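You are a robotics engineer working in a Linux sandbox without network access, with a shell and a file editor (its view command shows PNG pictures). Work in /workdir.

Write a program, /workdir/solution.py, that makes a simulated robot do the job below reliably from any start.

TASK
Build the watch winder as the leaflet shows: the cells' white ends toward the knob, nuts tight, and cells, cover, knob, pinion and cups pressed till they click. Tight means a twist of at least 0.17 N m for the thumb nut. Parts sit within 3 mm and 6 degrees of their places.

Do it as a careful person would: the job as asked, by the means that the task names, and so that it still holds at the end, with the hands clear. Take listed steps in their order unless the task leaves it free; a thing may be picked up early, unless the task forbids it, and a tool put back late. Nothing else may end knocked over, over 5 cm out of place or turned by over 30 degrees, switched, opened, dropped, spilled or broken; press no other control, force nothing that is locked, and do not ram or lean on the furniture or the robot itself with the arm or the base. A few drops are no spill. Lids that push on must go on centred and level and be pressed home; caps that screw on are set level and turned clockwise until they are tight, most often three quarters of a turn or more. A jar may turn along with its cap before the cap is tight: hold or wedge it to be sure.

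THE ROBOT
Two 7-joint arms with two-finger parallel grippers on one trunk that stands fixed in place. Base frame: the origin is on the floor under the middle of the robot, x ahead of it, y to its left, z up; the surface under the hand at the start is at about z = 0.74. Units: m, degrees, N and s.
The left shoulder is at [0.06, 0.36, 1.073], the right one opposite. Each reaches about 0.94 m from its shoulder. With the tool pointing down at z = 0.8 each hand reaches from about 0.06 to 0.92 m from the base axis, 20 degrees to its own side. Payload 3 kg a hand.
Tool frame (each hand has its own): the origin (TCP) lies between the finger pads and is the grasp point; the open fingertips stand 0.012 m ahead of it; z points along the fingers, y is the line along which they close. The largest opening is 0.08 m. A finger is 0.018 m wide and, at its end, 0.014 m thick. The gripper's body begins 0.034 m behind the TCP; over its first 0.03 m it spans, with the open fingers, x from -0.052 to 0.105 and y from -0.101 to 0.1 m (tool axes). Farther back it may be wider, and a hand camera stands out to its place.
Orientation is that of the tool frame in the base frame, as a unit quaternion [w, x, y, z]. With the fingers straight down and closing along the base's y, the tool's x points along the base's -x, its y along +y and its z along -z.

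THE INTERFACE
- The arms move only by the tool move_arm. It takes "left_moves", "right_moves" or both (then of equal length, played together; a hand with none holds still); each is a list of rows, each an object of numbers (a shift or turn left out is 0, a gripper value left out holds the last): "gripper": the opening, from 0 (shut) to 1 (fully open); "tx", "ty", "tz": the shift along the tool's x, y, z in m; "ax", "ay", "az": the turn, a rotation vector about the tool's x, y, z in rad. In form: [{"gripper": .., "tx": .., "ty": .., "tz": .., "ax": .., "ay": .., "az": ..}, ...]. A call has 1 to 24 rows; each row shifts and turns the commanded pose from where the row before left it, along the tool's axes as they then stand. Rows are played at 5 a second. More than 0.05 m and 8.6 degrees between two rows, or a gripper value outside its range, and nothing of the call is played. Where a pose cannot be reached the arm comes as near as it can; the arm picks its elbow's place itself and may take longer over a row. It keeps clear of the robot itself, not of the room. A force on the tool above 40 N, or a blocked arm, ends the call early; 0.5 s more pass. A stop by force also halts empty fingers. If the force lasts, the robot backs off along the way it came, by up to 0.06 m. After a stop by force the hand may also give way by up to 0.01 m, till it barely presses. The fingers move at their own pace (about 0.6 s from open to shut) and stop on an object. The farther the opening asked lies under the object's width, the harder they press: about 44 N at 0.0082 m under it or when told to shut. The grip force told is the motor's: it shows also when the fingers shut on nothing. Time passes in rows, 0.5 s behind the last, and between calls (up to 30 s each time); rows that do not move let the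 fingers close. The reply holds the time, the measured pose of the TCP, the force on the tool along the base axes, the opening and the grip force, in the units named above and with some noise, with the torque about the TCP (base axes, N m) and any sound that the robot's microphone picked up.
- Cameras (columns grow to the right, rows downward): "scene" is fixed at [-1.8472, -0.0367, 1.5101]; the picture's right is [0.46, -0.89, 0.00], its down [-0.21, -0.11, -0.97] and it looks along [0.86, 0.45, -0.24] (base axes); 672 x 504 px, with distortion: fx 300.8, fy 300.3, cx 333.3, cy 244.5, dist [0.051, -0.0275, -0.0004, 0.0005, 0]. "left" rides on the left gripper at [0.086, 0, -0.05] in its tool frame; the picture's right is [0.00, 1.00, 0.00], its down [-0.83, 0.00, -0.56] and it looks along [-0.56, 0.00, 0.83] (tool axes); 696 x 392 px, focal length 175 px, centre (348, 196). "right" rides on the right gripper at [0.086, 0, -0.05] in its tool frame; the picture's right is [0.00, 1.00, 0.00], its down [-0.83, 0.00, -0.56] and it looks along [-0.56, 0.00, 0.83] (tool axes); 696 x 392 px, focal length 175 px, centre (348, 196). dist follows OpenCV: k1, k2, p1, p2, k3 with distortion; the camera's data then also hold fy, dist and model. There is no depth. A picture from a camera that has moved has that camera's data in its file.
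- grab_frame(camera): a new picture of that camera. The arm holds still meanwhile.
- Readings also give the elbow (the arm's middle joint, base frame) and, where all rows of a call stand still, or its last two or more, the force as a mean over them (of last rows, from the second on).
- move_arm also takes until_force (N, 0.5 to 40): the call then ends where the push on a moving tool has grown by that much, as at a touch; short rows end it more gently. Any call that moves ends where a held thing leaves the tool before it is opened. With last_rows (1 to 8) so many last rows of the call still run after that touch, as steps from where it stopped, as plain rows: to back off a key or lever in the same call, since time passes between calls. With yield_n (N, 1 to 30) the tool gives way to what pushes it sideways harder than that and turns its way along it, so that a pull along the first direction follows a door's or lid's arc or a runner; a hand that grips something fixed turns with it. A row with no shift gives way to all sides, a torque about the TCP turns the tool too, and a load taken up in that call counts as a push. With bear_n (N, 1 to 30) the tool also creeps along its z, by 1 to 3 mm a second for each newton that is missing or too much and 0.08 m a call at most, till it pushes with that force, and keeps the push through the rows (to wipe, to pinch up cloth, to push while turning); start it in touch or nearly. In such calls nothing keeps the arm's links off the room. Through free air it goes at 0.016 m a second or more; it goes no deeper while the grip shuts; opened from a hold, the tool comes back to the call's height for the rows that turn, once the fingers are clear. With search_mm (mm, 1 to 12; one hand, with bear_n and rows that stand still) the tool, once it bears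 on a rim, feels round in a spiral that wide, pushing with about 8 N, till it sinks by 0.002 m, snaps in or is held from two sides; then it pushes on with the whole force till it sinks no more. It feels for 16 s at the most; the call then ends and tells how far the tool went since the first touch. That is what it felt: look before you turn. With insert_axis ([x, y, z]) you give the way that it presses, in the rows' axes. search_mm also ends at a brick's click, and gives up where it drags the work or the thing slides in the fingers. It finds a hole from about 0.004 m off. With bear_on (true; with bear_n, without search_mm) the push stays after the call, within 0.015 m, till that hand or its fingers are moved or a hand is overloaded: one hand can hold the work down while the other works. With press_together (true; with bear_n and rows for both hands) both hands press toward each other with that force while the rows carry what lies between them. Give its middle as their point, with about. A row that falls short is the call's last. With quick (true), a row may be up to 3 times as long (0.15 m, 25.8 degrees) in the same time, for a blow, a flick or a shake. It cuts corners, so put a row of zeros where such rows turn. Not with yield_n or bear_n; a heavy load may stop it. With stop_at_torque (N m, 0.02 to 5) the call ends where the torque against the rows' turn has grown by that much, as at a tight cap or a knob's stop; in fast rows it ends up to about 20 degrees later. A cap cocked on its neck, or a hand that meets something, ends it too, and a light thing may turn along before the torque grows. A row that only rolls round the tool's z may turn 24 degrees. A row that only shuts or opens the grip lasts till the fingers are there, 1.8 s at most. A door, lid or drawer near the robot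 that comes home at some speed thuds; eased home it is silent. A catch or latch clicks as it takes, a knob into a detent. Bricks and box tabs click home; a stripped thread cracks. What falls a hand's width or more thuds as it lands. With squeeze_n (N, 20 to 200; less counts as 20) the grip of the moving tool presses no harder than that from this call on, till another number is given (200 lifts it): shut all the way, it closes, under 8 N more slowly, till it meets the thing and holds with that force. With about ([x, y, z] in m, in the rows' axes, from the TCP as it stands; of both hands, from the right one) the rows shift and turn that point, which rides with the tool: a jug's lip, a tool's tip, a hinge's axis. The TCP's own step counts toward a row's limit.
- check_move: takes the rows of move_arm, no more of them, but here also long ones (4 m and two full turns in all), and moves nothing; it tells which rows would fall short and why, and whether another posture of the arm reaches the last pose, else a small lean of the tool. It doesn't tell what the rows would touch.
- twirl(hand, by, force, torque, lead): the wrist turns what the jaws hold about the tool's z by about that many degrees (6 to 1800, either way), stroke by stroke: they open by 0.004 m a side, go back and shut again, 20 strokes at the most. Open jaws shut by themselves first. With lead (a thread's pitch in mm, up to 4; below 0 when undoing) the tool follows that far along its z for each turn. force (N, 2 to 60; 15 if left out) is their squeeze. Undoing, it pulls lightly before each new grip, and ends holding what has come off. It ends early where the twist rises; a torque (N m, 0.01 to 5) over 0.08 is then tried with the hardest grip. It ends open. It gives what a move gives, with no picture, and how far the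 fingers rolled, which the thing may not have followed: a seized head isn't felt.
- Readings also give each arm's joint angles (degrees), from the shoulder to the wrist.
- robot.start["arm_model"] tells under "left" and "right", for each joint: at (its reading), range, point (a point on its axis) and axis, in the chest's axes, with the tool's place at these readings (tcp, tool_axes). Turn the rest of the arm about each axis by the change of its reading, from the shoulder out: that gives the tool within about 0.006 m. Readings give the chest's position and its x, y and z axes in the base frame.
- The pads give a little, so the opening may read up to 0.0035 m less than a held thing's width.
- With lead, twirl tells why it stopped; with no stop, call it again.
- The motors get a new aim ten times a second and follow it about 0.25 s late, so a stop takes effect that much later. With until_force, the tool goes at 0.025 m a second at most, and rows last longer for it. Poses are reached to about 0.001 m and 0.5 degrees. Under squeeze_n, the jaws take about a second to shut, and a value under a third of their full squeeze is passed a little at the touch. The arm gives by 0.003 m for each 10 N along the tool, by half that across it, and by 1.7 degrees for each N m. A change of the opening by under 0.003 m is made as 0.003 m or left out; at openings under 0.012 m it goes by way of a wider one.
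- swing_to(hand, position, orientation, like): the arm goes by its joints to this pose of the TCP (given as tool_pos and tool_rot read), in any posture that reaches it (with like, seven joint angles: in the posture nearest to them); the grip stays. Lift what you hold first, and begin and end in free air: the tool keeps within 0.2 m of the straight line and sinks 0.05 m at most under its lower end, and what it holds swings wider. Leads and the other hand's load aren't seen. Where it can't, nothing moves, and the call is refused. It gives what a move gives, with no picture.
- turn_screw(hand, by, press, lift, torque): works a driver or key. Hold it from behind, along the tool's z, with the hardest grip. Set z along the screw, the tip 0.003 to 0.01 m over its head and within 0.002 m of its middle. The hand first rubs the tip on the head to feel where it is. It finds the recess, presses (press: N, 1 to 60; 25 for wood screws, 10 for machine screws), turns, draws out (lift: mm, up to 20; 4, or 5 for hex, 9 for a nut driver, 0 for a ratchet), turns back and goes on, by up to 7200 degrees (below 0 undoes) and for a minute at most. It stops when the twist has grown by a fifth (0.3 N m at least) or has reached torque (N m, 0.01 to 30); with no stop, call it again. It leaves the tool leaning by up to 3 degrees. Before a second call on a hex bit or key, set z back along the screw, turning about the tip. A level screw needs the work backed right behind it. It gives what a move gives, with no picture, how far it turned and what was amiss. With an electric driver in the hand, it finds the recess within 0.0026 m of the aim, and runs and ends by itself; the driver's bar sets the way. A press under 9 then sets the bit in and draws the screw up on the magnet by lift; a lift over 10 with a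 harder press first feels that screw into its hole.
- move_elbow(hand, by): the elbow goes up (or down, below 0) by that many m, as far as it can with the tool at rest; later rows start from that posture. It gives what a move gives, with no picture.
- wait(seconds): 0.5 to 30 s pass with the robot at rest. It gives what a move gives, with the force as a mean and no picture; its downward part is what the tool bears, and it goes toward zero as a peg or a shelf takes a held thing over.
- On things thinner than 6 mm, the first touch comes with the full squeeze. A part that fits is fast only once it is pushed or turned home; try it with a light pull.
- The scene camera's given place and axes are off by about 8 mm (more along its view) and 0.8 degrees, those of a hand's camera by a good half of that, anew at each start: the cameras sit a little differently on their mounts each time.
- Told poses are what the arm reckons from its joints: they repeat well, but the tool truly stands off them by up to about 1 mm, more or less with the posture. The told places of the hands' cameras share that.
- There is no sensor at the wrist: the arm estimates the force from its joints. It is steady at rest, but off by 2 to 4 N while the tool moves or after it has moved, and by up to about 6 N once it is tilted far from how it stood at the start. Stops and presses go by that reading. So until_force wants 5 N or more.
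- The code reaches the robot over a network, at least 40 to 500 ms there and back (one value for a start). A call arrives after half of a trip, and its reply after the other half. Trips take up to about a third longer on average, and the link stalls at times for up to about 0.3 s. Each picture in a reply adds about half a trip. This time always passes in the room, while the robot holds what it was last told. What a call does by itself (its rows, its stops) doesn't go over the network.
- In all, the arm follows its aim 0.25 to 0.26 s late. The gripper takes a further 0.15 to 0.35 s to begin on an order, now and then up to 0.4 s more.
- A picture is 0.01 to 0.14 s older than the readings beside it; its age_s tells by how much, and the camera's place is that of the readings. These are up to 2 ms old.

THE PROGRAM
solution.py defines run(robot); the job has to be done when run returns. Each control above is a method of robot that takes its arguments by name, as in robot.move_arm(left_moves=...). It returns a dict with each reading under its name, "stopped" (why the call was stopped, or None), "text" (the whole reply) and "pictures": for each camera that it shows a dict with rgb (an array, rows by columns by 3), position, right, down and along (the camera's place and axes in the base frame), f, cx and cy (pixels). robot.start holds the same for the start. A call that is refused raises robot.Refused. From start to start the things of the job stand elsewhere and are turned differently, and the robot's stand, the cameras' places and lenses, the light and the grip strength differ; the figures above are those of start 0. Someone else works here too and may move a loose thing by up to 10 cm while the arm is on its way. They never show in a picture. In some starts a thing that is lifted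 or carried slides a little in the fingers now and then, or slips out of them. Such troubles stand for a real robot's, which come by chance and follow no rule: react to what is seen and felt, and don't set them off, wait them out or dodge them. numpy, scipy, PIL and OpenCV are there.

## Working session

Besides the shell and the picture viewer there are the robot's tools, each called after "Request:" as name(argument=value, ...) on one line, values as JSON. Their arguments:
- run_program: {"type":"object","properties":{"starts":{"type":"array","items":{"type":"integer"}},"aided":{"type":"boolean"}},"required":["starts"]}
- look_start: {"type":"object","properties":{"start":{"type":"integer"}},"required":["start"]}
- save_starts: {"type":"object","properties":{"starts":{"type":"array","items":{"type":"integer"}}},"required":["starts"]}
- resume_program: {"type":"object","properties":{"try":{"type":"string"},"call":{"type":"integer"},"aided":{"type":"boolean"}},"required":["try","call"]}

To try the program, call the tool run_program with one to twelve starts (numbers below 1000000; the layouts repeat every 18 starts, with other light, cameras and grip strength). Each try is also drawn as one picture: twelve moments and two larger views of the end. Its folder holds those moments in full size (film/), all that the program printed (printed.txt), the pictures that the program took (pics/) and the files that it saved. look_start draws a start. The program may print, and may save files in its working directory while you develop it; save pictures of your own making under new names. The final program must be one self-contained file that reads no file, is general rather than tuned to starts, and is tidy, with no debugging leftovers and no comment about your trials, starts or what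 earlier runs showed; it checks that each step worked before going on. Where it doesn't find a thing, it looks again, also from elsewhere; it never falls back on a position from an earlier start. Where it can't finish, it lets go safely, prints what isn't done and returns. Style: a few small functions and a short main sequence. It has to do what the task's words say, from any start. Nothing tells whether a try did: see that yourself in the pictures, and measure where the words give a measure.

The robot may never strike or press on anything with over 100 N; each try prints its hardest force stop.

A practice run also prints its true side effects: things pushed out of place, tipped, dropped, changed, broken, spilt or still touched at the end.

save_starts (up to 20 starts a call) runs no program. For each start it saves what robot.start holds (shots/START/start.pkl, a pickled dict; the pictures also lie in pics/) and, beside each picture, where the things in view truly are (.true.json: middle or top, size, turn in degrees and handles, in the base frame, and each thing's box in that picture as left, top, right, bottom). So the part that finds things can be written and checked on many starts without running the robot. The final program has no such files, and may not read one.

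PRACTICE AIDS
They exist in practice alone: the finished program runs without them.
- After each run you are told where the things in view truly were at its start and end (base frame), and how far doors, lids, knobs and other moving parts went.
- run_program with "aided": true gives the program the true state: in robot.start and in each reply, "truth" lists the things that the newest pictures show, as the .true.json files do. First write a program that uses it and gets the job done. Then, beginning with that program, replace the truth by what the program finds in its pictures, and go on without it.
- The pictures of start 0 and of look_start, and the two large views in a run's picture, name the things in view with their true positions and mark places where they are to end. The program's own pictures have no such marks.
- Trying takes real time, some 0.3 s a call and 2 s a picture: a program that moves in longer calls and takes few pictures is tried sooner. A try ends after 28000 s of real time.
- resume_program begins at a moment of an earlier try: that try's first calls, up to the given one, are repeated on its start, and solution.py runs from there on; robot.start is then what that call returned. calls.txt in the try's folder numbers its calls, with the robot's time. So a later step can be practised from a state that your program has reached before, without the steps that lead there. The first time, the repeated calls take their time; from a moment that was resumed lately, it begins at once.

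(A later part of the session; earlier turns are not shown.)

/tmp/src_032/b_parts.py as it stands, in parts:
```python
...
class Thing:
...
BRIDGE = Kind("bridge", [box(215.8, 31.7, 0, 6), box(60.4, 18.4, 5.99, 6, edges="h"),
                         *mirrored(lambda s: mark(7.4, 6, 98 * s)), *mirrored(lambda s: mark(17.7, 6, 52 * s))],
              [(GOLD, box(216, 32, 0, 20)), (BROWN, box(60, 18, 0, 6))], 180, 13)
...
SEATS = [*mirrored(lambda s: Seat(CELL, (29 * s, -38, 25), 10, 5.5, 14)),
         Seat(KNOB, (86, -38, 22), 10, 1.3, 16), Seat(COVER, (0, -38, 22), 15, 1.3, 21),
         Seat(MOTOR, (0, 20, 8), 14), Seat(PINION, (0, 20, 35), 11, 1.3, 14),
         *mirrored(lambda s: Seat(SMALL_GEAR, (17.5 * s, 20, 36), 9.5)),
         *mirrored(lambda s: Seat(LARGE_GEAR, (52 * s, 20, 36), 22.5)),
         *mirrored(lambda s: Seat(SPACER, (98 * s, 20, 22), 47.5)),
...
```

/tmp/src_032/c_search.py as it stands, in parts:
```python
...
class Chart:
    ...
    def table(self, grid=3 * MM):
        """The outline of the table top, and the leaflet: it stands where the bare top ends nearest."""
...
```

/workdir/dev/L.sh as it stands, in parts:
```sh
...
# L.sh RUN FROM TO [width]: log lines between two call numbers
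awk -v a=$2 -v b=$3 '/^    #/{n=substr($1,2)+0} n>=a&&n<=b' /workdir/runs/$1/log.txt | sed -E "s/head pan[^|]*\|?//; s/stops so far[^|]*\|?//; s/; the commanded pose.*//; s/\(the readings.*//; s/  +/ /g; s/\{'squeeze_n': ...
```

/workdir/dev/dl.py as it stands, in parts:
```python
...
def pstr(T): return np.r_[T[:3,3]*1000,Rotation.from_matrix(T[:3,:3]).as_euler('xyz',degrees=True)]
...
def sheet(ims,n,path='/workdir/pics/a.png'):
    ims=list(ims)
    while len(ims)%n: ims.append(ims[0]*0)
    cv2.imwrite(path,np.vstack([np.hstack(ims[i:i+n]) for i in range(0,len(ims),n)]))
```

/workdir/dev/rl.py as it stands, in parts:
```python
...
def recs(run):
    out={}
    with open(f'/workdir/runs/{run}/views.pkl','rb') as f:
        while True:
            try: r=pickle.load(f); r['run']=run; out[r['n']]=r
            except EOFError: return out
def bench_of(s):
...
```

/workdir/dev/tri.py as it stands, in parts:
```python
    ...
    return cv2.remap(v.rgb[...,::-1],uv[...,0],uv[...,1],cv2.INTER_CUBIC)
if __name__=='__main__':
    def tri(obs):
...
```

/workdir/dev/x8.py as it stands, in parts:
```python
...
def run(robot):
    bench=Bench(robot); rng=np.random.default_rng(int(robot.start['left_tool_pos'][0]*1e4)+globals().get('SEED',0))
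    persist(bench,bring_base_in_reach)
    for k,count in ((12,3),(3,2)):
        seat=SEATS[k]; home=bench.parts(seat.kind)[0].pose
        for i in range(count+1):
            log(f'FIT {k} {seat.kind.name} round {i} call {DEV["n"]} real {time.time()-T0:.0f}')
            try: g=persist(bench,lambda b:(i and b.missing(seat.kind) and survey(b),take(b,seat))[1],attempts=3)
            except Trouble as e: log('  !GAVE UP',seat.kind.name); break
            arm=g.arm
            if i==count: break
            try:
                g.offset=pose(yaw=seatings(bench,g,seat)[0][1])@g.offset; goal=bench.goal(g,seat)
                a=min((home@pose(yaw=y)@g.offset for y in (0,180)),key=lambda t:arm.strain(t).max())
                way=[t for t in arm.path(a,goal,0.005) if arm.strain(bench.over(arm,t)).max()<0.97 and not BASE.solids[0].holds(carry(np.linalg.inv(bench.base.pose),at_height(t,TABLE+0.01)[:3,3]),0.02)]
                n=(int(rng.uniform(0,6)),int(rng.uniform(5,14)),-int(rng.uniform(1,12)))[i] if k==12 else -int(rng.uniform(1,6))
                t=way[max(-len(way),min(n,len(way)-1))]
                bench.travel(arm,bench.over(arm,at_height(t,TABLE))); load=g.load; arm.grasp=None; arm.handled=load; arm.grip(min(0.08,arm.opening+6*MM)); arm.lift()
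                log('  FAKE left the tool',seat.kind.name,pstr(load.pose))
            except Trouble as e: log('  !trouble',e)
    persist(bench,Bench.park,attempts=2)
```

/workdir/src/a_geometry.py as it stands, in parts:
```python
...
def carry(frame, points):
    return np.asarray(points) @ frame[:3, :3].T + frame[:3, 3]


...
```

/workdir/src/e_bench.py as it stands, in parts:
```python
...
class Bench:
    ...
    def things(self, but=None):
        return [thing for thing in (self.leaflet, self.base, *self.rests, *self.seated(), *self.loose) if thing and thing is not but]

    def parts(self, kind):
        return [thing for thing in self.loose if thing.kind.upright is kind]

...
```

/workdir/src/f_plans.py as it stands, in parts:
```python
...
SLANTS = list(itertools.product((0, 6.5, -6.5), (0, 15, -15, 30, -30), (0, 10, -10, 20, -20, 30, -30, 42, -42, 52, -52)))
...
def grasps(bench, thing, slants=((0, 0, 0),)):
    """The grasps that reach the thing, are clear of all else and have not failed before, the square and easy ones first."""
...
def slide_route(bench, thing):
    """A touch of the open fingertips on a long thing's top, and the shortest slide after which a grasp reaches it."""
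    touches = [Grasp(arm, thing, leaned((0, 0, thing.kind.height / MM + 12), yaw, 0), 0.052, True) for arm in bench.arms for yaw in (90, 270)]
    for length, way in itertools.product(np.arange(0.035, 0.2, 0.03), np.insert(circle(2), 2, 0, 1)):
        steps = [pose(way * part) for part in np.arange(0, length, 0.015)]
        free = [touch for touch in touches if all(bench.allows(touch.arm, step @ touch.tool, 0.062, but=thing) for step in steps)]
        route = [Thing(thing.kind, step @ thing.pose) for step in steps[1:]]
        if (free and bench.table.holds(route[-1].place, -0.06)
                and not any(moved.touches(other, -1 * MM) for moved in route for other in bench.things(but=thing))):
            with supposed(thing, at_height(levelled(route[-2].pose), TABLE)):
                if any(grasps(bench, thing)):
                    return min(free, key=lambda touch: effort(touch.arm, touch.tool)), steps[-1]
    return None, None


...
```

Request:
run_program(starts=[0,1,2,3,5,6,8,9,10,12,15,17], aided=true)

```text
start 0: the program ran to its end; ended at 891 s after 523 calls; force stops 0; side effects: none; picture: runs/033_start0/film.png
truly, at the start (base frame, m): winder base middle [0.734, -0.092, 0.775], turned -3.0 degrees; motor middle [0.567, 0.404, 0.759], turned -148.0 degrees; small gear middle [0.799, 0.18, 0.747], turned 75.0 degrees; large gear middle [0.615, 0.145, 0.756], turned 5.0 degrees; spacer middle [0.665, 0.271, 0.754], turned 48.0 degrees; small gear middle [0.485, 0.216, 0.747], turned 93.0 degrees; large gear middle [0.861, 0.376, 0.756], turned -44.0 degrees; spacer middle [0.596, 0.209, 0.754], turned -27.0 degrees; brass bridge middle [0.523, -0.037, 0.757], turned -89.0 degrees; gold watch middle [0.724, -0.333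, 0.758], turned -140.0 degrees; silver watch middle [0.789, -0.22, 0.758], turned -177.0 degrees; cell middle [0.785, 0.374, 0.747], turned -129.0 degrees; cell middle [0.735, 0.134, 0.747], turned -7.0 degrees; cell cover middle [0.494, 0.376, 0.75], turned 111.0 degrees; red pinion middle [0.725, 0.202, 0.747], turned -119.0 degrees; thumb nut middle [0.831, -0.283, 0.747], turned -54.0 degrees
truly, at the end (base frame, m): winder base middle [0.685, -0.112, 0.775], turned -3.0 degrees; motor middle [0.567, 0.404, 0.759], turned -148.0 degrees; small gear middle [0.799, 0.18, 0.747], turned 75.0 degrees; large gear middle [0.615, 0.145, 0.756], turned 5.0 degrees; spacer middle [0.665, 0.271, 0.754], turned 48.0 degrees; small gear middle [0.485, 0.216, 0.747], turned 93.0 degrees; large gear middle [0.861, 0.376, 0.756], turned -44.0 degrees; spacer middle [0.596, 0.209, 0.754], turned -27.0 degrees; brass bridge middle [0.561, -0.046, 0.752], turned -107.0 degrees; gold watch middle [0.724, -0.333, 0.758], turned -140.0 degrees; silver watch middle [0.789, -0.22, 0.758], turned -177.0 degrees; cell middle [0.785, 0.374, 0.747], turned -129.0 degrees; cell middle [0.735, 0.134, 0.747], turned -7.0 degrees; cell cover middle [0.691, 0.005, 0.75], turned 0.0 degrees; red pinion middle [0.725, 0.202, 0.747], turned -119.0 degrees; thumb nut middle [0.831, -0.283, 0.747], turned -54.0 degrees
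Attempt 1: no hand can bring the bridge nearer.
Attempt 2: no hand can bring the bridge nearer.
Attempt 3: no hand can bring the bridge nearer.

start 1: the program ran to its end; ended at 1307 s after 657 calls; force stops 0; side effects: none; picture: runs/033_start1/film.png
truly, at the start (base frame, m): winder base middle [0.656, -0.024, 0.775], turned -98.0 degrees; motor middle [0.596, 0.284, 0.759], turned -85.0 degrees; small gear middle [0.616, 0.157, 0.747], turned 136.0 degrees; large gear middle [0.81, 0.112, 0.756], turned 15.0 degrees; spacer middle [0.477, 0.098, 0.754], turned 154.0 degrees; small gear middle [0.576, 0.416, 0.747], turned 31.0 degrees; large gear middle [0.512, 0.41, 0.756], turned 129.0 degrees; spacer middle [0.755, 0.121, 0.754], turned -95.0 degrees; brass bridge middle [0.535, -0.03, 0.757], turned -90.0 degrees; gold watch middle [0.807, -0.05, 0.758], turned 118.0 degrees; silver watch middle [0.792, -0.252, 0.758], turned -68.0 degrees; cell middle [0.679, 0.382, 0.747], turned 10.0 degrees; cell middle [0.54, 0.327, 0.747], turned -11.0 degrees; cell cover middle [0.706, 0.22, 0.75], turned -73.0 degrees; red pinion middle [0.649, 0.278, 0.747], turned 163.0 degrees; thumb nut middle [0.831, -0.122, 0.747], turned -52.0 degrees
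truly, at the end (base frame, m): winder base middle [0.656, -0.025, 0.775], turned -98.0 degrees; motor middle [0.596, 0.284, 0.759], turned -85.0 degrees; small gear middle [0.616, 0.157, 0.747], turned 136.0 degrees; large gear middle [0.81, 0.112, 0.756], turned 15.0 degrees; spacer middle [0.477, 0.098, 0.754], turned 154.0 degrees; small gear middle [0.576, 0.416, 0.747], turned 31.0 degrees; large gear middle [0.512, 0.41, 0.756], turned 129.0 degrees; spacer middle [0.755, 0.121, 0.754], turned -95.0 degrees; brass bridge middle [0.579, -0.03, 0.743], turned -99.0 degrees; gold watch middle [0.807, -0.05, 0.758], turned 118.0 degrees; cell middle [0.679, 0.382, 0.747], turned 10.0 degrees; cell middle [0.54, 0.327, 0.747], turned -11.0 degrees; cell cover middle [0.646, 0.125, 0.768], turned -86.0 degrees; red pinion middle [0.649, 0.278, 0.747], turned 163.0 degrees; thumb nut middle [0.831, -0.122, 0.747], turned -52.0 degrees; watch cup middle [0.498, -0.272, 0.754], turned -160.0 degrees
Attempt 1: no hand can bring the bridge nearer.
Attempt 2: no hand can bring the bridge nearer.
Attempt 3: no hand can bring the bridge nearer.
Attempt 1: the fingers did not close on the cover.
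Attempt 2: the cover is not to be seen.
Attempt 3: the cover is not to be seen.

start 2: the program ran to its end; ended at 890 s after 509 calls; force stops 0; side effects: none; picture: runs/033_start2/film.png
truly, at the start (base frame, m): winder base middle [0.612, -0.042, 0.775], turned -84.0 degrees; motor middle [0.438, 0.026, 0.759], turned -161.0 degrees; small gear middle [0.673, 0.229, 0.747], turned 69.0 degrees; large gear middle [0.758, 0.018, 0.756], turned -153.0 degrees; spacer middle [0.496, 0.406, 0.754], turned 119.0 degrees; small gear middle [0.664, 0.472, 0.747], turned 89.0 degrees; large gear middle [0.448, 0.282, 0.756], turned 53.0 degrees; spacer middle [0.629, 0.338, 0.754], turned -25.0 degrees; brass bridge middle [0.5, -0.075, 0.757], turned -88.0 degrees; gold watch middle [0.664, -0.227, 0.758], turned -22.0 degrees; silver watch middle [0.497, -0.269, 0.758], turned -152.0 degrees; cell middle [0.662, 0.291, 0.747], turned 34.0 degrees; cell middle [0.436, 0.067, 0.747], turned 0.0 degrees; cell cover middle [0.745, 0.234, 0.75], turned 84.0 degrees; red pinion middle [0.584, 0.139, 0.747], turned -163.0 degrees; thumb nut middle [0.593, -0.301, 0.747], turned 145.0 degrees
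truly, at the end (base frame, m): winder base middle [0.612, -0.042, 0.775], turned -84.0 degrees; motor middle [0.57, 0.215, 0.759], turned -180.0 degrees; small gear middle [0.673, 0.229, 0.747], turned 69.0 degrees; large gear middle [0.758, 0.018, 0.756], turned -153.0 degrees; small gear middle [0.664, 0.472, 0.747], turned 89.0 degrees; spacer middle [0.629, 0.338, 0.754], turned -25.0 degrees; brass bridge middle [0.535, -0.067, 0.743], turned -82.0 degrees; gold watch middle [0.664, -0.227, 0.758], turned -22.0 degrees; silver watch middle [0.497, -0.269, 0.758], turned -152.0 degrees; cell middle [0.662, 0.291, 0.747], turned 34.0 degrees; cell middle [0.436, 0.067, 0.747], turned 0.0 degrees; cell cover middle [0.734, 0.11, 0.75], turned 150.0 degrees; red pinion middle [0.584, 0.139, 0.747], turned -163.0 degrees; thumb nut middle [0.593, -0.301, 0.747], turned 145.0 degrees; watch cup middle [0.563, -0.51, 0.754], turned 109.0 degrees; thumb nut middle [0.424, -0.12, 0.747], turned 113.0 degrees
Attempt 1: the fingers did not close on the motor.
Attempt 2: no hand can bring the bridge nearer.
Attempt 3: no hand can bring the bridge nearer.

start 3: the program crashed; ended at 1243 s after 707 calls; force stops 0; side effects: winder cell1 is still touched; picture: runs/033_start3/film.png
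truly, at the start (base frame, m): winder base middle [0.578, -0.262, 0.775], turned -12.0 degrees; motor middle [0.318, -0.014, 0.759], turned 167.0 degrees; small gear middle [0.552, -0.088, 0.747], turned 140.0 degrees; large gear middle [0.516, 0.031, 0.756], turned -19.0 degrees; spacer middle [0.452, 0.047, 0.754], turned 54.0 degrees; small gear middle [0.465, 0.233, 0.747], turned 145.0 degrees; large gear middle [0.391, 0.174, 0.756], turned 19.0 degrees; spacer middle [0.582, 0.187, 0.754], turned -32.0 degrees; brass bridge middle [0.373, -0.18, 0.757], turned -86.0 degrees; gold watch middle [0.521, -0.576, 0.758], turned 38.0 degrees; silver watch middle [0.762, -0.459, 0.758], turned 16.0 degrees; cell middle [0.735, 0.112, 0.747], turned 111.0 degrees; cell middle [0.468, -0.143, 0.747], turned 171.0 degrees; cell cover middle [0.382, 0.331, 0.75], turned 138.0 degrees; red pinion middle [0.59, 0.12, 0.747], turned -83.0 degrees; thumb nut middle [0.523, -0.37, 0.747], turned 168.0 degrees
truly, at the end (base frame, m): winder base middle [0.578, -0.262, 0.775], turned -12.0 degrees; motor middle [0.318, -0.014, 0.759], turned 167.0 degrees; small gear middle [0.689, -0.055, 0.747], turned 81.0 degrees; large gear middle [0.516, 0.031, 0.756], turned -19.0 degrees; spacer middle [0.452, 0.047, 0.754], turned 54.0 degrees; large gear middle [0.391, 0.174, 0.756], turned 19.0 degrees; spacer middle [0.582, 0.187, 0.754], turned -32.0 degrees; brass bridge middle [0.615, 0.005, 0.743], turned -150.0 degrees; gold watch middle [0.521, -0.576, 0.758], turned 38.0 degrees; silver watch middle [0.762, -0.459, 0.758], turned 16.0 degrees; cell middle [0.735, 0.112, 0.747], turned 111.0 degrees; cell middle [0.466, -0.07, 0.747], turned 180.0 degrees; cell cover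 middle [0.531, -0.169, 0.75], turned -22.0 degrees; watch cup middle [0.48, 0.125, 0.754], turned -90.0 degrees; speed knob middle [0.596, -0.382, 0.748], turned -68.0 degrees; bridge rest middle [0.389, -0.121, 0.747], turned -86.0 degrees
Attempt 1: the cell slipped out of the fingers.
Attempt 2: the cell met something on its way down.
Attempt 3: the cell met something on its way down.
Attempt 1: the cell met something on its way down.
Attempt 2: the cell met something on its way down.
Traceback (most recent call last):
  File "solution.py", line 1607, in run
    persist(bench,Bench.park,attempts=2)
    ~~~~~~~^^^^^^^^^^^^^^^^^^^^^^^^^^^^^
  File "solution.py", line 1463, in persist
    raise Trouble("the attempts are used up")
<run_path>.Trouble: the attempts are used up

start 5: the program ran to its end; ended at 2180 s after 1289 calls; force stops 0; side effects: none; picture: runs/033_start5/film.png
truly, at the start (base frame, m): winder base middle [0.647, -0.077, 0.775], turned -88.0 degrees; motor middle [0.638, 0.248, 0.759], turned 71.0 degrees; small gear middle [0.776, 0.329, 0.747], turned -106.0 degrees; large gear middle [0.852, 0.325, 0.756], turned 80.0 degrees; spacer middle [0.712, 0.189, 0.754], turned -54.0 degrees; small gear middle [0.694, 0.335, 0.747], turned -126.0 degrees; large gear middle [0.562, 0.42, 0.756], turned -94.0 degrees; spacer middle [0.482, 0.121, 0.754], turned 20.0 degrees; brass bridge middle [0.492, -0.032, 0.757], turned -90.0 degrees; gold watch middle [0.755, -0.515, 0.758], turned -32.0 degrees; silver watch middle [0.785, -0.408, 0.758], turned -35.0 degrees; cell middle [0.769, 0.075, 0.747], turned -45.0 degrees; cell middle [0.807, -0.149, 0.747], turned 47.0 degrees; cell cover middle [0.532, 0.295, 0.75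], turned -112.0 degrees; red pinion middle [0.775, -0.068, 0.747], turned 105.0 degrees; thumb nut middle [0.635, -0.307, 0.747], turned -63.0 degrees
truly, at the end (base frame, m): winder base middle [0.655, -0.078, 0.775], turned -92.0 degrees; motor middle [0.638, 0.248, 0.759], turned 71.0 degrees; small gear middle [0.776, 0.329, 0.747], turned -106.0 degrees; large gear middle [0.852, 0.325, 0.756], turned 80.0 degrees; spacer middle [0.712, 0.189, 0.754], turned -54.0 degrees; small gear middle [0.694, 0.335, 0.747], turned -126.0 degrees; spacer middle [0.645, 0.156, 0.754], turned 46.0 degrees; brass bridge middle [0.548, -0.041, 0.743], turned -81.0 degrees; gold watch middle [0.755, -0.515, 0.758], turned -32.0 degrees; silver watch middle [0.785, -0.408, 0.758], turned -35.0 degrees; cell middle [0.769, 0.075, 0.747], turned -45.0 degrees; cell middle [0.807, -0.149, 0.747], turned 47.0 degrees; cell cover middle [0.58, 0.061, 0.75], turned -96.0 degrees; red pinion middle [0.775, -0.068, 0.747], turned 105.0 degrees; thumb nut middle [0.635, -0.307, 0.747], turned -63.0 degrees; thumb nut middle [0.547, -0.29, 0.747], turned -53.0 degrees
Attempt 1: no hand can bring the bridge nearer.
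Attempt 2: no hand can bring the bridge nearer.
Attempt 3: no hand can bring the bridge nearer.
Attempt 1: the cover could not be taken up.
Attempt 2: the cover could not be taken up.
Attempt 3: the cover could not be taken up.

start 6: the program ran to its end; ended at 1452 s after 682 calls; force stops 0; side effects: none; picture: runs/033_start6/film.png
truly, at the start (base frame, m): winder base middle [0.677, -0.019, 0.775], turned -89.0 degrees; motor middle [0.49, -0.18, 0.759], turned 2.0 degrees; small gear middle [0.822, 0.022, 0.747], turned 164.0 degrees; large gear middle [0.783, -0.041, 0.756], turned -2.0 degrees; spacer middle [0.812, 0.277, 0.754], turned 6.0 degrees; small gear middle [0.498, 0.274, 0.747], turned -96.0 degrees; large gear middle [0.665, 0.284, 0.756], turned 58.0 degrees; spacer middle [0.585, 0.162, 0.754], turned -145.0 degrees; brass bridge middle [0.531, -0.016, 0.757], turned -87.0 degrees; gold watch middle [0.722, -0.247, 0.758], turned 170.0 degrees; silver watch middle [0.83, -0.291, 0.758], turned 132.0 degrees; cell middle [0.651, 0.445, 0.747], turned 35.0 degrees; cell middle [0.529, 0.402, 0.747], turned 51.0 degrees; cell cover middle [0.772, 0.183, 0.75], turned -112.0 degrees; red pinion middle [0.797, 0.089, 0.747], turned -67.0 degrees; thumb nut middle [0.588, -0.385, 0.747], turned -112.0 degrees
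truly, at the end (base frame, m): winder base middle [0.677, -0.019, 0.775], turned -89.0 degrees; motor middle [0.49, -0.18, 0.759], turned 2.0 degrees; small gear middle [0.822, 0.022, 0.747], turned 164.0 degrees; large gear middle [0.783, -0.041, 0.756], turned -2.0 degrees; spacer middle [0.812, 0.277, 0.754], turned 6.0 degrees; small gear middle [0.498, 0.274, 0.747], turned -96.0 degrees; large gear middle [0.665, 0.284, 0.756], turned 58.0 degrees; spacer middle [0.585, 0.162, 0.754], turned -145.0 degrees; brass bridge middle [0.595, -0.016, 0.743], turned -89.0 degrees; gold watch middle [0.722, -0.247, 0.758], turned 170.0 degrees; silver watch middle [0.83, -0.291, 0.758], turned 132.0 degrees; cell middle [0.651, 0.445, 0.747], turned 35.0 degrees; cell middle [0.529, 0.402, 0.747], turned 51.0 degrees; cell cover middle [0.772, 0.118, 0.754], turned -100.0 degrees; red pinion middle [0.797, 0.089, 0.747], turned -67.0 degrees; thumb nut middle [0.588, -0.385, 0.747], turned -112.0 degrees
Attempt 1: no hand can bring the bridge nearer.
Attempt 2: no hand can bring the bridge nearer.
Attempt 3: no hand can bring the bridge nearer.
Attempt 1: the cover is not to be seen.
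Attempt 2: the cover is not to be seen.
Attempt 3: the fingers did not close on the cover.

start 8: the program ran to its end; ended at 891 s after 510 calls; force stops 0; side effects: none; picture: runs/033_start8/film.png
truly, at the start (base frame, m): winder base middle [0.567, -0.13, 0.775], turned -94.0 degrees; motor middle [0.395, 0.296, 0.759], turned -134.0 degrees; small gear middle [0.73, 0.408, 0.747], turned 84.0 degrees; large gear middle [0.576, 0.092, 0.756], turned 43.0 degrees; spacer middle [0.527, 0.158, 0.754], turned 14.0 degrees; small gear middle [0.595, 0.277, 0.747], turned -152.0 degrees; large gear middle [0.52, 0.264, 0.756], turned 98.0 degrees; spacer middle [0.518, 0.195, 0.754], turned 131.0 degrees; brass bridge middle [0.444, -0.099, 0.757], turned -95.0 degrees; gold watch middle [0.704, -0.082, 0.758], turned -138.0 degrees; silver watch middle [0.538, -0.323, 0.758], turned -53.0 degrees; cell middle [0.673, 0.103, 0.747], turned 39.0 degrees; cell middle [0.692, 0.04, 0.747], turned 13.0 degrees; cell cover middle [0.455, 0.295, 0.75], turned -90.0 degrees; red pinion middle [0.626, 0.15, 0.747], turned -20.0 degrees; thumb nut middle [0.386, 0.023, 0.747], turned -164.0 degrees
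truly, at the end (base frame, m): winder base middle [0.567, -0.13, 0.775], turned -94.0 degrees; small gear middle [0.73, 0.408, 0.747], turned 84.0 degrees; large gear middle [0.576, 0.092, 0.756], turned 43.0 degrees; spacer middle [0.527, 0.158, 0.754], turned 14.0 degrees; small gear middle [0.595, 0.277, 0.747], turned -152.0 degrees; large gear middle [0.52, 0.264, 0.756], turned 98.0 degrees; spacer middle [0.518, 0.195, 0.754], turned 131.0 degrees; brass bridge middle [0.49, -0.11, 0.743], turned -94.0 degrees; gold watch middle [0.704, -0.082, 0.758], turned -138.0 degrees; silver watch middle [0.538, -0.323, 0.758], turned -53.0 degrees; cell middle [0.673, 0.103, 0.747], turned 39.0 degrees; cell middle [0.692, 0.04, 0.747], turned 13.0 degrees; cell cover middle [0.646, 0.215, 0.75], turned 0.0 degrees; red pinion middle [0.626, 0.15, 0.747], turned -20.0 degrees; thumb nut middle [0.386, 0.023, 0.747], turned -164.0 degrees; watch cup middle [0.495, -0.427, 0.754], turned 113.0 degrees
Attempt 1: no hand can bring the bridge nearer.
Attempt 2: no hand can bring the bridge nearer.
Attempt 3: no hand can bring the bridge nearer.
Attempt 1: the cover slipped out of the fingers.

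start 9: the program ran to its end; ended at 1731 s after 1243 calls; force stops 0; side effects: none; picture: runs/033_start9/film.png
truly, at the start (base frame, m): winder base middle [0.625, -0.181, 0.775], turned -102.0 degrees; motor middle [0.525, 0.181, 0.759], turned -46.0 degrees; small gear middle [0.341, 0.07, 0.747], turned -110.0 degrees; large gear middle [0.593, 0.149, 0.756], turned -114.0 degrees; spacer middle [0.564, 0.024, 0.754], turned -140.0 degrees; small gear middle [0.598, -0.028, 0.747], turned -153.0 degrees; large gear middle [0.665, 0.058, 0.756], turned -41.0 degrees; spacer middle [0.583, 0.277, 0.754], turned -2.0 degrees; brass bridge middle [0.362, -0.108, 0.757], turned -91.0 degrees; gold watch middle [0.457, -0.49, 0.758], turned 11.0 degrees; silver watch middle [0.556, -0.461, 0.758], turned -127.0 degrees; cell middle [0.729, 0.209, 0.747], turned -44.0 degrees; cell middle [0.449, 0.093, 0.747], turned 98.0 degrees; cell cover middle [0.391, 0.256, 0.75], turned -132.0 degrees; red pinion middle [0.501, -0.079, 0.747], turned -16.0 degrees; watch cup middle [0.469, -0.375, 0.754], turned -171.0 degrees
truly, at the end (base frame, m): winder base middle [0.615, -0.181, 0.775], turned -92.0 degrees; motor middle [0.525, 0.181, 0.759], turned -46.0 degrees; small gear middle [0.341, 0.07, 0.747], turned -110.0 degrees; large gear middle [0.593, 0.149, 0.756], turned -114.0 degrees; spacer middle [0.564, 0.024, 0.754], turned -140.0 degrees; small gear middle [0.525, 0.081, 0.747], turned -154.0 degrees; large gear middle [0.665, 0.058, 0.756], turned -41.0 degrees; spacer middle [0.583, 0.277, 0.754], turned -2.0 degrees; brass bridge middle [0.393, -0.112, 0.743], turned -91.0 degrees; gold watch middle [0.457, -0.49,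 0.758], turned 11.0 degrees; silver watch middle [0.556, -0.461, 0.758], turned -127.0 degrees; cell middle [0.729, 0.209, 0.747], turned -44.0 degrees; cell middle [0.449, 0.093, 0.747], turned 98.0 degrees; cell cover middle [0.54, -0.091, 0.75], turned -98.0 degrees; red pinion middle [0.466, -0.086, 0.747], turned -14.0 degrees; thumb nut middle [0.346, -0.525, 0.747], turned 179.0 degrees
Attempt 1: no hand can bring the bridge nearer.
Attempt 2: no hand can bring the bridge nearer.
Attempt 3: no hand can bring the bridge nearer.
Attempt 1: the cover could not be taken up.
Attempt 2: the cover could not be taken up.
Attempt 3: the cover could not be taken up.

start 10: the program ran to its end; ended at 1256 s after 543 calls; force stops 0; side effects: none; picture: runs/033_start10/film.png
truly, at the start (base frame, m): winder base middle [0.525, -0.13, 0.775], turned -90.0 degrees; motor middle [0.44, 0.158, 0.759], turned -88.0 degrees; small gear middle [0.679, 0.022, 0.747], turned 136.0 degrees; large gear middle [0.359, 0.24, 0.756], turned -139.0 degrees; spacer middle [0.329, 0.324, 0.754], turned 169.0 degrees; small gear middle [0.436, 0.236, 0.747], turned 153.0 degrees; large gear middle [0.563, 0.089, 0.756], turned 127.0 degrees; spacer middle [0.687, -0.106, 0.754], turned 174.0 degrees; brass bridge middle [0.357, -0.199, 0.757], turned -102.0 degrees; gold watch middle [0.544, -0.446, 0.758], turned 170.0 degrees; silver watch middle [0.548, -0.311, 0.758], turned -26.0 degrees; cell middle [0.519, 0.236, 0.747], turned -172.0 degrees; cell middle [0.486, 0.074, 0.747], turned 102.0 degrees; cell cover middle [0.632, 0.282, 0.75], turned 18.0 degrees; red pinion middle [0.413, 0.003, 0.747], turned -63.0 degrees; thumb nut middle [0.433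, -0.099, 0.747], turned 167.0 degrees
truly, at the end (base frame, m): winder base middle [0.525, -0.13, 0.775], turned -90.0 degrees; motor middle [0.44, 0.158, 0.759], turned -88.0 degrees; small gear middle [0.679, 0.022, 0.747], turned 136.0 degrees; large gear middle [0.359, 0.24, 0.756], turned -139.0 degrees; small gear middle [0.436, 0.236, 0.747], turned 153.0 degrees; large gear middle [0.563, 0.089, 0.756], turned 127.0 degrees; spacer middle [0.687, -0.106, 0.754], turned 174.0 degrees; brass bridge middle [0.393, -0.188, 0.743], turned -97.0 degrees; gold watch middle [0.544, -0.446, 0.758], turned 170.0 degrees; silver watch middle [0.548, -0.311, 0.758], turned -26.0 degrees; cell middle [0.519, 0.236, 0.747], turned -172.0 degrees; cell middle [0.417, 0.059, 0.747], turned 98.0 degrees; cell cover middle [0.564, 0.043, 0.754], turned -48.0 degrees; red pinion middle [0.413, 0.003, 0.747], turned -63.0 degrees; thumb nut middle [0.345, -0.039, 0.747], turned 30.0 degrees; watch cup middle [0.664, -0.381, 0.754], turned 113.0 degrees
Attempt 1: no hand can bring the bridge nearer.
Attempt 2: no hand can bring the bridge nearer.
Attempt 3: no hand can bring the bridge nearer.
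Attempt 1: the cover is not to be seen.
Attempt 2: the cover is not to be seen.
Attempt 3: the cover is not to be seen.

start 12: the program ran to its end; ended at 911 s after 527 calls; force stops 0; side effects: winder bridge rest on the floor; picture: runs/033_start12/film.png
truly, at the start (base frame, m): winder base middle [0.664, -0.072, 0.775], turned 95.0 degrees; motor middle [0.827, -0.029, 0.759], turned 68.0 degrees; small gear middle [0.552, 0.035, 0.747], turned -84.0 degrees; large gear middle [0.852, 0.223, 0.756], turned -151.0 degrees; spacer middle [0.6, 0.351, 0.754], turned 81.0 degrees; small gear middle [0.72, 0.26, 0.747], turned -26.0 degrees; large gear middle [0.796, 0.406, 0.756], turned -58.0 degrees; spacer middle [0.641, 0.44, 0.754], turned -98.0 degrees; brass bridge middle [0.495, -0.095, 0.757], turned -89.0 degrees; gold watch middle [0.488, -0.256, 0.758], turned -92.0 degrees; silver watch middle [0.692, -0.318, 0.758], turned -136.0 degrees; cell middle [0.642, 0.156, 0.747], turned 91.0 degrees; cell middle [0.705, 0.207, 0.747], turned 175.0 degrees; cell cover middle [0.579, 0.287, 0.75], turned -25.0 degrees; red pinion middle [0.49, 0.093, 0.747], turned 21.0 degrees; thumb nut middle [0.792, -0.416, 0.747], turned 140.0 degrees
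truly, at the end (base frame, m): winder base middle [0.664, -0.072, 0.775], turned 95.0 degrees; motor middle [0.827, -0.029, 0.759], turned 68.0 degrees; small gear middle [0.552, 0.035, 0.747], turned -84.0 degrees; large gear middle [0.852, 0.223, 0.756], turned -151.0 degrees; spacer middle [0.6, 0.351, 0.754], turned 81.0 degrees; small gear middle [0.72, 0.26, 0.747], turned -26.0 degrees; large gear middle [0.796, 0.406, 0.756], turned -58.0 degrees; spacer middle [0.641, 0.44, 0.754], turned -98.0 degrees; brass bridge middle [0.545, -0.088, 0.743], turned -87.0 degrees; gold watch middle [0.488, -0.256, 0.758], turned -92.0 degrees; silver watch middle [0.692, -0.318, 0.758], turned -136.0 degrees; cell middle [0.653, 0.157, 0.747], turned 91.0 degrees; cell middle [0.705, 0.207, 0.747], turned 175.0 degrees; cell cover middle [0.634, 0.084, 0.766], turned -39.0 degrees; red pinion middle [0.49, 0.093, 0.747], turned 21.0 degrees; thumb nut middle [0.792, -0.416, 0.747], turned 140.0 degrees
Attempt 1: no hand can bring the bridge nearer.
Attempt 2: no hand can bring the bridge nearer.
Attempt 3: no hand can bring the bridge nearer.
Attempt 1: the cover is not to be seen.
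Attempt 2: the cover is not to be seen.
Attempt 3: the cover is not to be seen.

start 15: the program ran to its end; ended at 1224 s after 644 calls; force stops 0; side effects: none; picture: runs/033_start15/film.png
truly, at the start (base frame, m): winder base middle [0.617, 0.059, 0.775], turned -5.0 degrees; motor middle [0.611, 0.173, 0.759], turned 124.0 degrees; small gear middle [0.487, 0.289, 0.747], turned 20.0 degrees; large gear middle [0.737, 0.334, 0.756], turned 151.0 degrees; spacer middle [0.727, 0.167, 0.754], turned -23.0 degrees; small gear middle [0.661, 0.244, 0.747], turned 99.0 degrees; large gear middle [0.661, 0.472, 0.756], turned 25.0 degrees; spacer middle [0.407, 0.288, 0.754], turned -171.0 degrees; brass bridge middle [0.397, 0.001, 0.757], turned -86.0 degrees; gold watch middle [0.629, -0.102, 0.758], turned -119.0 degrees; silver watch middle [0.692, -0.402, 0.758], turned 46.0 degrees; cell middle [0.686, 0.186, 0.747], turned 75.0 degrees; cell middle [0.552, 0.217, 0.747], turned -28.0 degrees; cell cover middle [0.512, 0.404, 0.75], turned 38.0 degrees; red pinion middle [0.49, 0.188, 0.747], turned 64.0 degrees; thumb nut middle [0.452, -0.26, 0.747], turned 93.0 degrees
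truly, at the end (base frame, m): winder base middle [0.617, 0.059, 0.775], turned -5.0 degrees; motor middle [0.611, 0.175, 0.759], turned 125.0 degrees; small gear middle [0.487, 0.289, 0.747], turned 20.0 degrees; large gear middle [0.737, 0.334, 0.756], turned 151.0 degrees; spacer middle [0.727, 0.167, 0.754], turned -23.0 degrees; small gear middle [0.661, 0.244, 0.747], turned 99.0 degrees; large gear middle [0.661, 0.472, 0.756], turned 25.0 degrees; spacer middle [0.407, 0.288, 0.754], turned -171.0 degrees; brass bridge middle [0.457, 0.016, 0.743], turned -101.0 degrees; gold watch middle [0.629, -0.102, 0.758], turned -119.0 degrees; silver watch middle [0.692, -0.402, 0.758], turned 46.0 degrees; cell middle [0.686, 0.186, 0.747], turned 75.0 degrees; cell middle [0.552, 0.217, 0.747], turned -28.0 degrees; cell cover middle [0.582, 0.146, 0.754], turned -22.0 degrees; red pinion middle [0.49, 0.188, 0.747], turned 64.0 degrees; thumb nut middle [0.452, -0.26, 0.747], turned 93.0 degrees
Attempt 1: no hand can bring the bridge nearer.
Attempt 2: no hand can bring the bridge nearer.
Attempt 3: no hand can bring the bridge nearer.
Attempt 1: the cover is not to be seen.
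Attempt 2: the cover is not to be seen.
Attempt 3: the cover is not to be seen.

start 17: the program ran to its end; ended at 1381 s after 777 calls; force stops 0; side effects: none; picture: runs/033_start17/film.png
truly, at the start (base frame, m): winder base middle [0.787, -0.193, 0.775], turned -80.0 degrees; motor middle [0.924, 0.169, 0.759], turned -122.0 degrees; small gear middle [0.622, -0.095, 0.747], turned -120.0 degrees; large gear middle [0.835, 0.107, 0.756], turned 41.0 degrees; spacer middle [0.669, 0.201, 0.754], turned -39.0 degrees; small gear middle [0.701, 0.107, 0.747], turned 66.0 degrees; large gear middle [0.577, 0.261, 0.756], turned -73.0 degrees; spacer middle [0.619, 0.184, 0.754], turned 25.0 degrees; brass bridge middle [0.53, -0.113, 0.757], turned -90.0 degrees; gold watch middle [0.553, -0.524, 0.758], turned -42.0 degrees; silver watch middle [0.785, -0.545, 0.758], turned -177.0 degrees; cell middle [0.528, 0.206, 0.747], turned 7.0 degrees; cell middle [0.708, -0.003, 0.747], turned -11.0 degrees; cell cover middle [0.744, 0.303, 0.75], turned 46.0 degrees; red pinion middle [0.493, 0.281, 0.747], turned -10.0 degrees; thumb nut middle [0.583, -0.31, 0.747], turned 170.0 degrees
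truly, at the end (base frame, m): 
Attempt 1: the fingers did not close on the cover.
Attempt 2: the cover is not to be seen.
Attempt 3: the cover is not to be seen.
```

```bash
cd /workdir; for s in 0 1 2 5 6 8 9 10 12 15 17; do echo "== $s"; grep -E "^FIT|FAKE|INSPECT|bear_n': 14|^  !(pick|slide|set_down)" runs/033_start$s/log.txt | sed -E "s/ j \[[^]]*\]//; s/  +/ /g; s/\[ /[/g; s/ call .*//; s/left the tool//" | uniq | cut -c1-140 | awk '/FIT 3/{c=1} !c'; done
```

```text
== 0
FIT 12 bridge round 0
 FAKE  bridge [527.9 -38.2 813.7 0.1 0.4 88.9]
FIT 12 bridge round 1
 INSPECT 138 153 bridge [527.9 -38.2] -> bridge [525.2 -36.7 754.8 -0.1 0.1 93. ] true [-0.3 0.2 -0.8] h 6 dyaw 0 tilt 0
 FAKE  bridge [550.7 -47. 820.5 0. 0. 75.5]
FIT 12 bridge round 2
 INSPECT 205 220 bridge [550.7 -47. ] -> bridge [555.9 -49.2 750.1 -0.7 4.9 74.7] true [1.1 0. -10. ] h 24 dyaw -1 tilt 5
== 1
FIT 12 bridge round 0
 FAKE  bridge [554.2 -29.6 821.1 -0.2 -0. -91. ]
FIT 12 bridge round 1
 INSPECT 106 118 bridge [554.2 -29.6] -> bridge [552.2 -29.8 754.2 -0.1 0.1 88.9] true [-0.2 0.2 -0.2] h 6 dyaw 0 tilt 0
 FAKE  bridge [564. -29.7 821.3 -0.3 -0. -91.7]
FIT 12 bridge round 2
 INSPECT 175 187 bridge [564. -29.7] -> bridge [579.1 -29.9 739.9 -0.5 0. 81.5] true [-0.1 0.1 0.1] h 6 dyaw -0 tilt 180
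== 2
FIT 12 bridge round 0
 FAKE  bridge [509.6 -71.4 822.2 0.3 -0.3 -87.6]
FIT 12 bridge round 1
 INSPECT 111 127 bridge [509.6 -71.4] -> bridge [510.3 -72. 754. -0.3 0.2 92. ] true [-0. 0.3 -0. ] h 6 dyaw -0 tilt 0
 FAKE  bridge [527.5 -67.1 823.1 0. 0.2 -87.1]
FIT 12 bridge round 2
 INSPECT 181 193 bridge [527.5 -67.1] -> bridge [534.9 -67.1 740. -0.3 0. 98.1] true [0.1 -0.1 -0. ] h 6 dyaw -0 tilt 0
 INSPECT 250 277 motor [494.6 -154.1] -> motor [437.5 25.8 740. 0. 0. 19.3] true [0.6 0. 0. ] h 38 dyaw -0 tilt 0
== 5
FIT 12 bridge round 0
 FAKE  bridge [506.6 -33.5 822.7 0.3 0.2 -90.5]
FIT 12 bridge round 1
 INSPECT 110 122 bridge [506.6 -33.5] -> bridge [504. -33.3 754.2 0.6 -0.4 88.9] true [0.3 0. -0.2] h 6 dyaw 0 tilt 0
 FAKE  bridge [525.5 -39.8 822.3 -0.2 0.1 -90.5]
FIT 12 bridge round 2
 INSPECT 180 192 bridge [525.5 -39.8] -> bridge [532.9 -37.9 748.3 -0.6 -4.6 99.3] true [-0.7 -0. -8.2] h 22 dyaw 1 tilt 4
 FAKE  bridge [530.2 -42.2 822.4 0. -0.2 -90. ]
FIT 12 bridge round 3
 INSPECT 269 281 bridge [530.2 -42.2] -> bridge [547.6 -41.4 740.1 0.5 -0.3 99. ] true [0.4 -0.4 -0.1] h 6 dyaw -0 tilt 0
== 6
FIT 12 bridge round 0
 FAKE  bridge [531.1 -15.1 821.8 -0.3 0.2 -87. ]
FIT 12 bridge round 1
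 INSPECT 109 124 bridge [531.1 -15.1] -> bridge [531.9 -15.3 754.6 0.3 -0.1 91.6] true [0.3 -0.1 -0.6] h 6 dyaw -1 tilt 0
 FAKE  bridge [593.8 -16.2 822.1 0. 0.2 -87.4]
FIT 12 bridge round 2
 INSPECT 174 186 bridge [593.8 -16.2] -> bridge [594.9 -16.4 740.4 -0.4 0. 91.6] true [0.4 -0.1 -0.4] h 6 dyaw -1 tilt 0
== 8
FIT 12 bridge round 0
 FAKE  bridge [462. -102.9 821.6 0.3 0. -94.8]
FIT 12 bridge round 1
 INSPECT 104 116 bridge [462. -102.9] -> bridge [461.8 -103.4 754.2 -0. -0.1 85.1] true [0.4 -0.1 -0.2] h 6 dyaw -0 tilt 0
 FAKE  bridge [490.2 -109.6 822.8 0.2 -0.1 -94.6]
FIT 12 bridge round 2
 INSPECT 169 181 bridge [490.2 -109.6] -> bridge [490.2 -109.5 740.2 -0.4 -0. 85.8] true [-0.5 0.2 -0.2] h 6 dyaw 0 tilt 0
== 9
FIT 12 bridge round 0
 FAKE  bridge [371.9 -109.8 789.9 0.2 0.3 -91.6]
FIT 12 bridge round 1
 INSPECT 128 140 bridge [371.9 -109.8] -> bridge [371.8 -108.1 754.4 0.2 -0.1 88.5] true [-0.9 -0.2 -0.4] h 6 dyaw 0 tilt 0
 FAKE  bridge [390.6 -115.8 789.4 0.1 0.2 -91.8]
FIT 12 bridge round 2
 INSPECT 189 201 bridge [390.6 -115.8] -> bridge [392.8 -111.5 740. -0. -0.1 88.5] true [-0.5 -0.2 -0. ] h 6 dyaw 0 tilt 0
== 10
FIT 12 bridge round 0
 FAKE  bridge [366.1 -195.2 821.6 0. 0. -100.9]
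FIT 12 bridge round 1
 INSPECT 102 114 bridge [366.1 -195.2] -> bridge [363.1 -193.7 754.3 1.3 0.1 79.5] true [-0.1 -1. -0.2] h 6 dyaw 1 tilt 0
 FAKE  bridge [384.2 -188.3 822.6 0.2 0. -100.2]
FIT 12 bridge round 2
 INSPECT 161 186 bridge [384.2 -188.3] -> bridge [392.7 -188. 739.9 0.9 0.1 83. ] true [0. -0.3 0.1] h 6 dyaw -0 tilt 0
== 12
FIT 12 bridge round 0
 FAKE  bridge [517.8 -91.7 820.2 -0.2 -0.1 91.9]
FIT 12 bridge round 1
 INSPECT 110 125 bridge [517.8 -91.7] -> bridge [514.6 -91.6 754.2 -0. 0. 92.6] true [-0.5 -0.4 -0.2] h 6 dyaw -1 tilt 0
 FAKE  bridge [527.3 -89.3 823. 0.2 -0.2 92.3]
FIT 12 bridge round 2
 INSPECT 179 191 bridge [527.3 -89.3] -> bridge [544.7 -87.4 740.2 0.1 -0. 93.1] true [-0.6 -0.3 -0.2] h 6 dyaw -0 tilt 180
== 15
FIT 12 bridge round 0
 FAKE  bridge [398.1 2.7 790.6 -0.1 0.2 93.9]
FIT 12 bridge round 1
 INSPECT 110 125 bridge [398.1 2.7] -> bridge [398.3 2.8 754.3 0.4 0. 93.9] true [0.2 0.3 -0.3] h 6 dyaw 0 tilt 0
 FAKE  bridge [448.2 20.3 819.9 0.3 -0.2 71.3]
FIT 12 bridge round 2
 INSPECT 174 189 bridge [448.2 20.3] -> bridge [449.9 21.2 748. 1.3 4.1 71.3] true [0.5 -0.3 -8. ] h 21 dyaw -0 tilt 4
 FAKE  bridge [443.6 18.6 816.7 0.1 0.1 72.8]
FIT 12 bridge round 3
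 INSPECT 243 259 bridge [443.6 18.6] -> bridge [457. 15.2 740.4 1.4 0. 79.5] true [0.7 0.2 -0.5] h 6 dyaw -0 tilt 0
== 17
FIT 12 bridge round 0
 FAKE  bridge [534.5 -113.2 790.7 0.2 -0.2 -89.6]
FIT 12 bridge round 1
 INSPECT 110 122 bridge [534.5 -113.2] -> bridge [535.1 -113.8 754.4 0.1 0.1 90.1] true [-0.2 0.1 -0.4] h 6 dyaw -0 tilt 0
 FAKE  bridge [558.6 -121.4 789.6 0.3 -0. -88.9]
FIT 12 bridge round 2
 INSPECT 179 194 bridge [558.6 -121.4] -> bridge [586.9 -121.1 740. 0.2 0.2 89.3] no truth
 #243 406.1 r 8{'bear_n': 14} [616.5 -119.3 758.4] yaw -1.3 lean 0.0 F [-8, 0, 14] w 61.0 g 0.1 
 INSPECT 244 256 bridge [617. -121.2] -> bridge [616. -120.5 740.3 0.1 -0. 89.2] true [-0.5 -0. -0.3] h 6 dyaw -0 tilt 180
 FAKE  bridge [694.2 -158.7 821.5 0. 0.2 -83.7]
FIT 12 bridge round 3
 INSPECT 310 322 bridge [694.2 -158.7] -> bridge [694.9 -159. 740.4 0.3 -0. 97.1] no truth
 #354 593.4 r 15{'bear_n': 14} [654.8 -116.9 758.4] yaw 6.7 lean 0.3 F [4, -2, 12] w 60.8 g 0.0 
 INSPECT 355 367 bridge [652.4 -116.5] -> bridge [655.2 -119. 740.4 0.3 0. 96.9] no truth
```

```bash
cd /workdir/dev; export OMP_NUM_THREADS=1 OPENBLAS_NUM_THREADS=1; sed -i 's/np.arange(0.035, 0.2, 0.03)/np.arange(0.035, 0.3, 0.03)/' ../src/f_plans.py; cat > k3.py <<'E'
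from rl import *
def plan(b,things,extra=(),g=0.0025):
    im=np.full((int(0.62/g),int(1.1/g),3),60,np.uint8); f=lambda p:np.int32(np.c_[0.5-p[:,1],0.9-p[:,0]]/g)
    cv2.polylines(im,[f(b.table.corners[:4])],True,(255,0,0))
    for t in [*things,*extra]: cv2.polylines(im,[cv2.convexHull(f(carry(t.pose,t.kind.corners)))],True,(0,255,255) if t in extra else (0,255,0))
    return im
if __name__=='__main__':
  ims=[]
  for s in (0,1,2,5,6,8,9,10,12,15):
    run=f'033_start{s}'; R=recs(run)
    for n in sorted(R)[::-1]:
        b=bench_of(R[n]['state'])
        if b.parts(BRIDGE): break
    b.done=SEATS[:12]; b.loose=[t for t in b.loose if t.kind.upright in [x.kind for x in SEATS[12:]]]
    br=b.parts(BRIDGE)[0]; t=time.time()
    G=list(itertools.islice(grasps(b,br,SLANTS),4))
    h,p=slide_route(b,br); print(s,len(G),pstr(br.pose),h and (h.arm.name,pstr(p)[:2]),round(time.time()-t,1))
    ims.append(plan(b,b.things(),[Thing(BRIDGE,p@br.pose)] if h else [])); cv2.putText(ims[-1],str(s),(4,14),0,0.5,(255,255,255))
  sheet(ims,3)
E
python3 k3.py
```

```text
0 0 [561.05 -46.52 749.79  -0.79   4.91  73.73] None 0.8
1 0 [578.92 -30.05 739.92  -0.45   0.05  81.46] None 0.8
2 0 [535.32 -66.99 740.03  -0.35   0.05  98.1 ] None 0.8
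5 0 [548.19 -40.62 740.13   0.47  -0.28  99.19] None 8.5
6 0 [594.48 -16.8  740.41  -0.41   0.04  91.62] None 8.3
8 0 [ 490.55 -108.04  740.21   -0.41   -0.03   85.81] None 5.3
9 0 [ 392.18 -111.67  740.02   -0.01   -0.06   88.53] None 0.6
10 0 [ 392.7  -187.5   739.93    0.86    0.08   83.09] None 0.7
12 0 [544.49 -87.83 740.23   0.1   -0.02  93.08] None 8.1
15 0 [456.4   15.93 740.47   1.39   0.04  79.36] None 3.4
```

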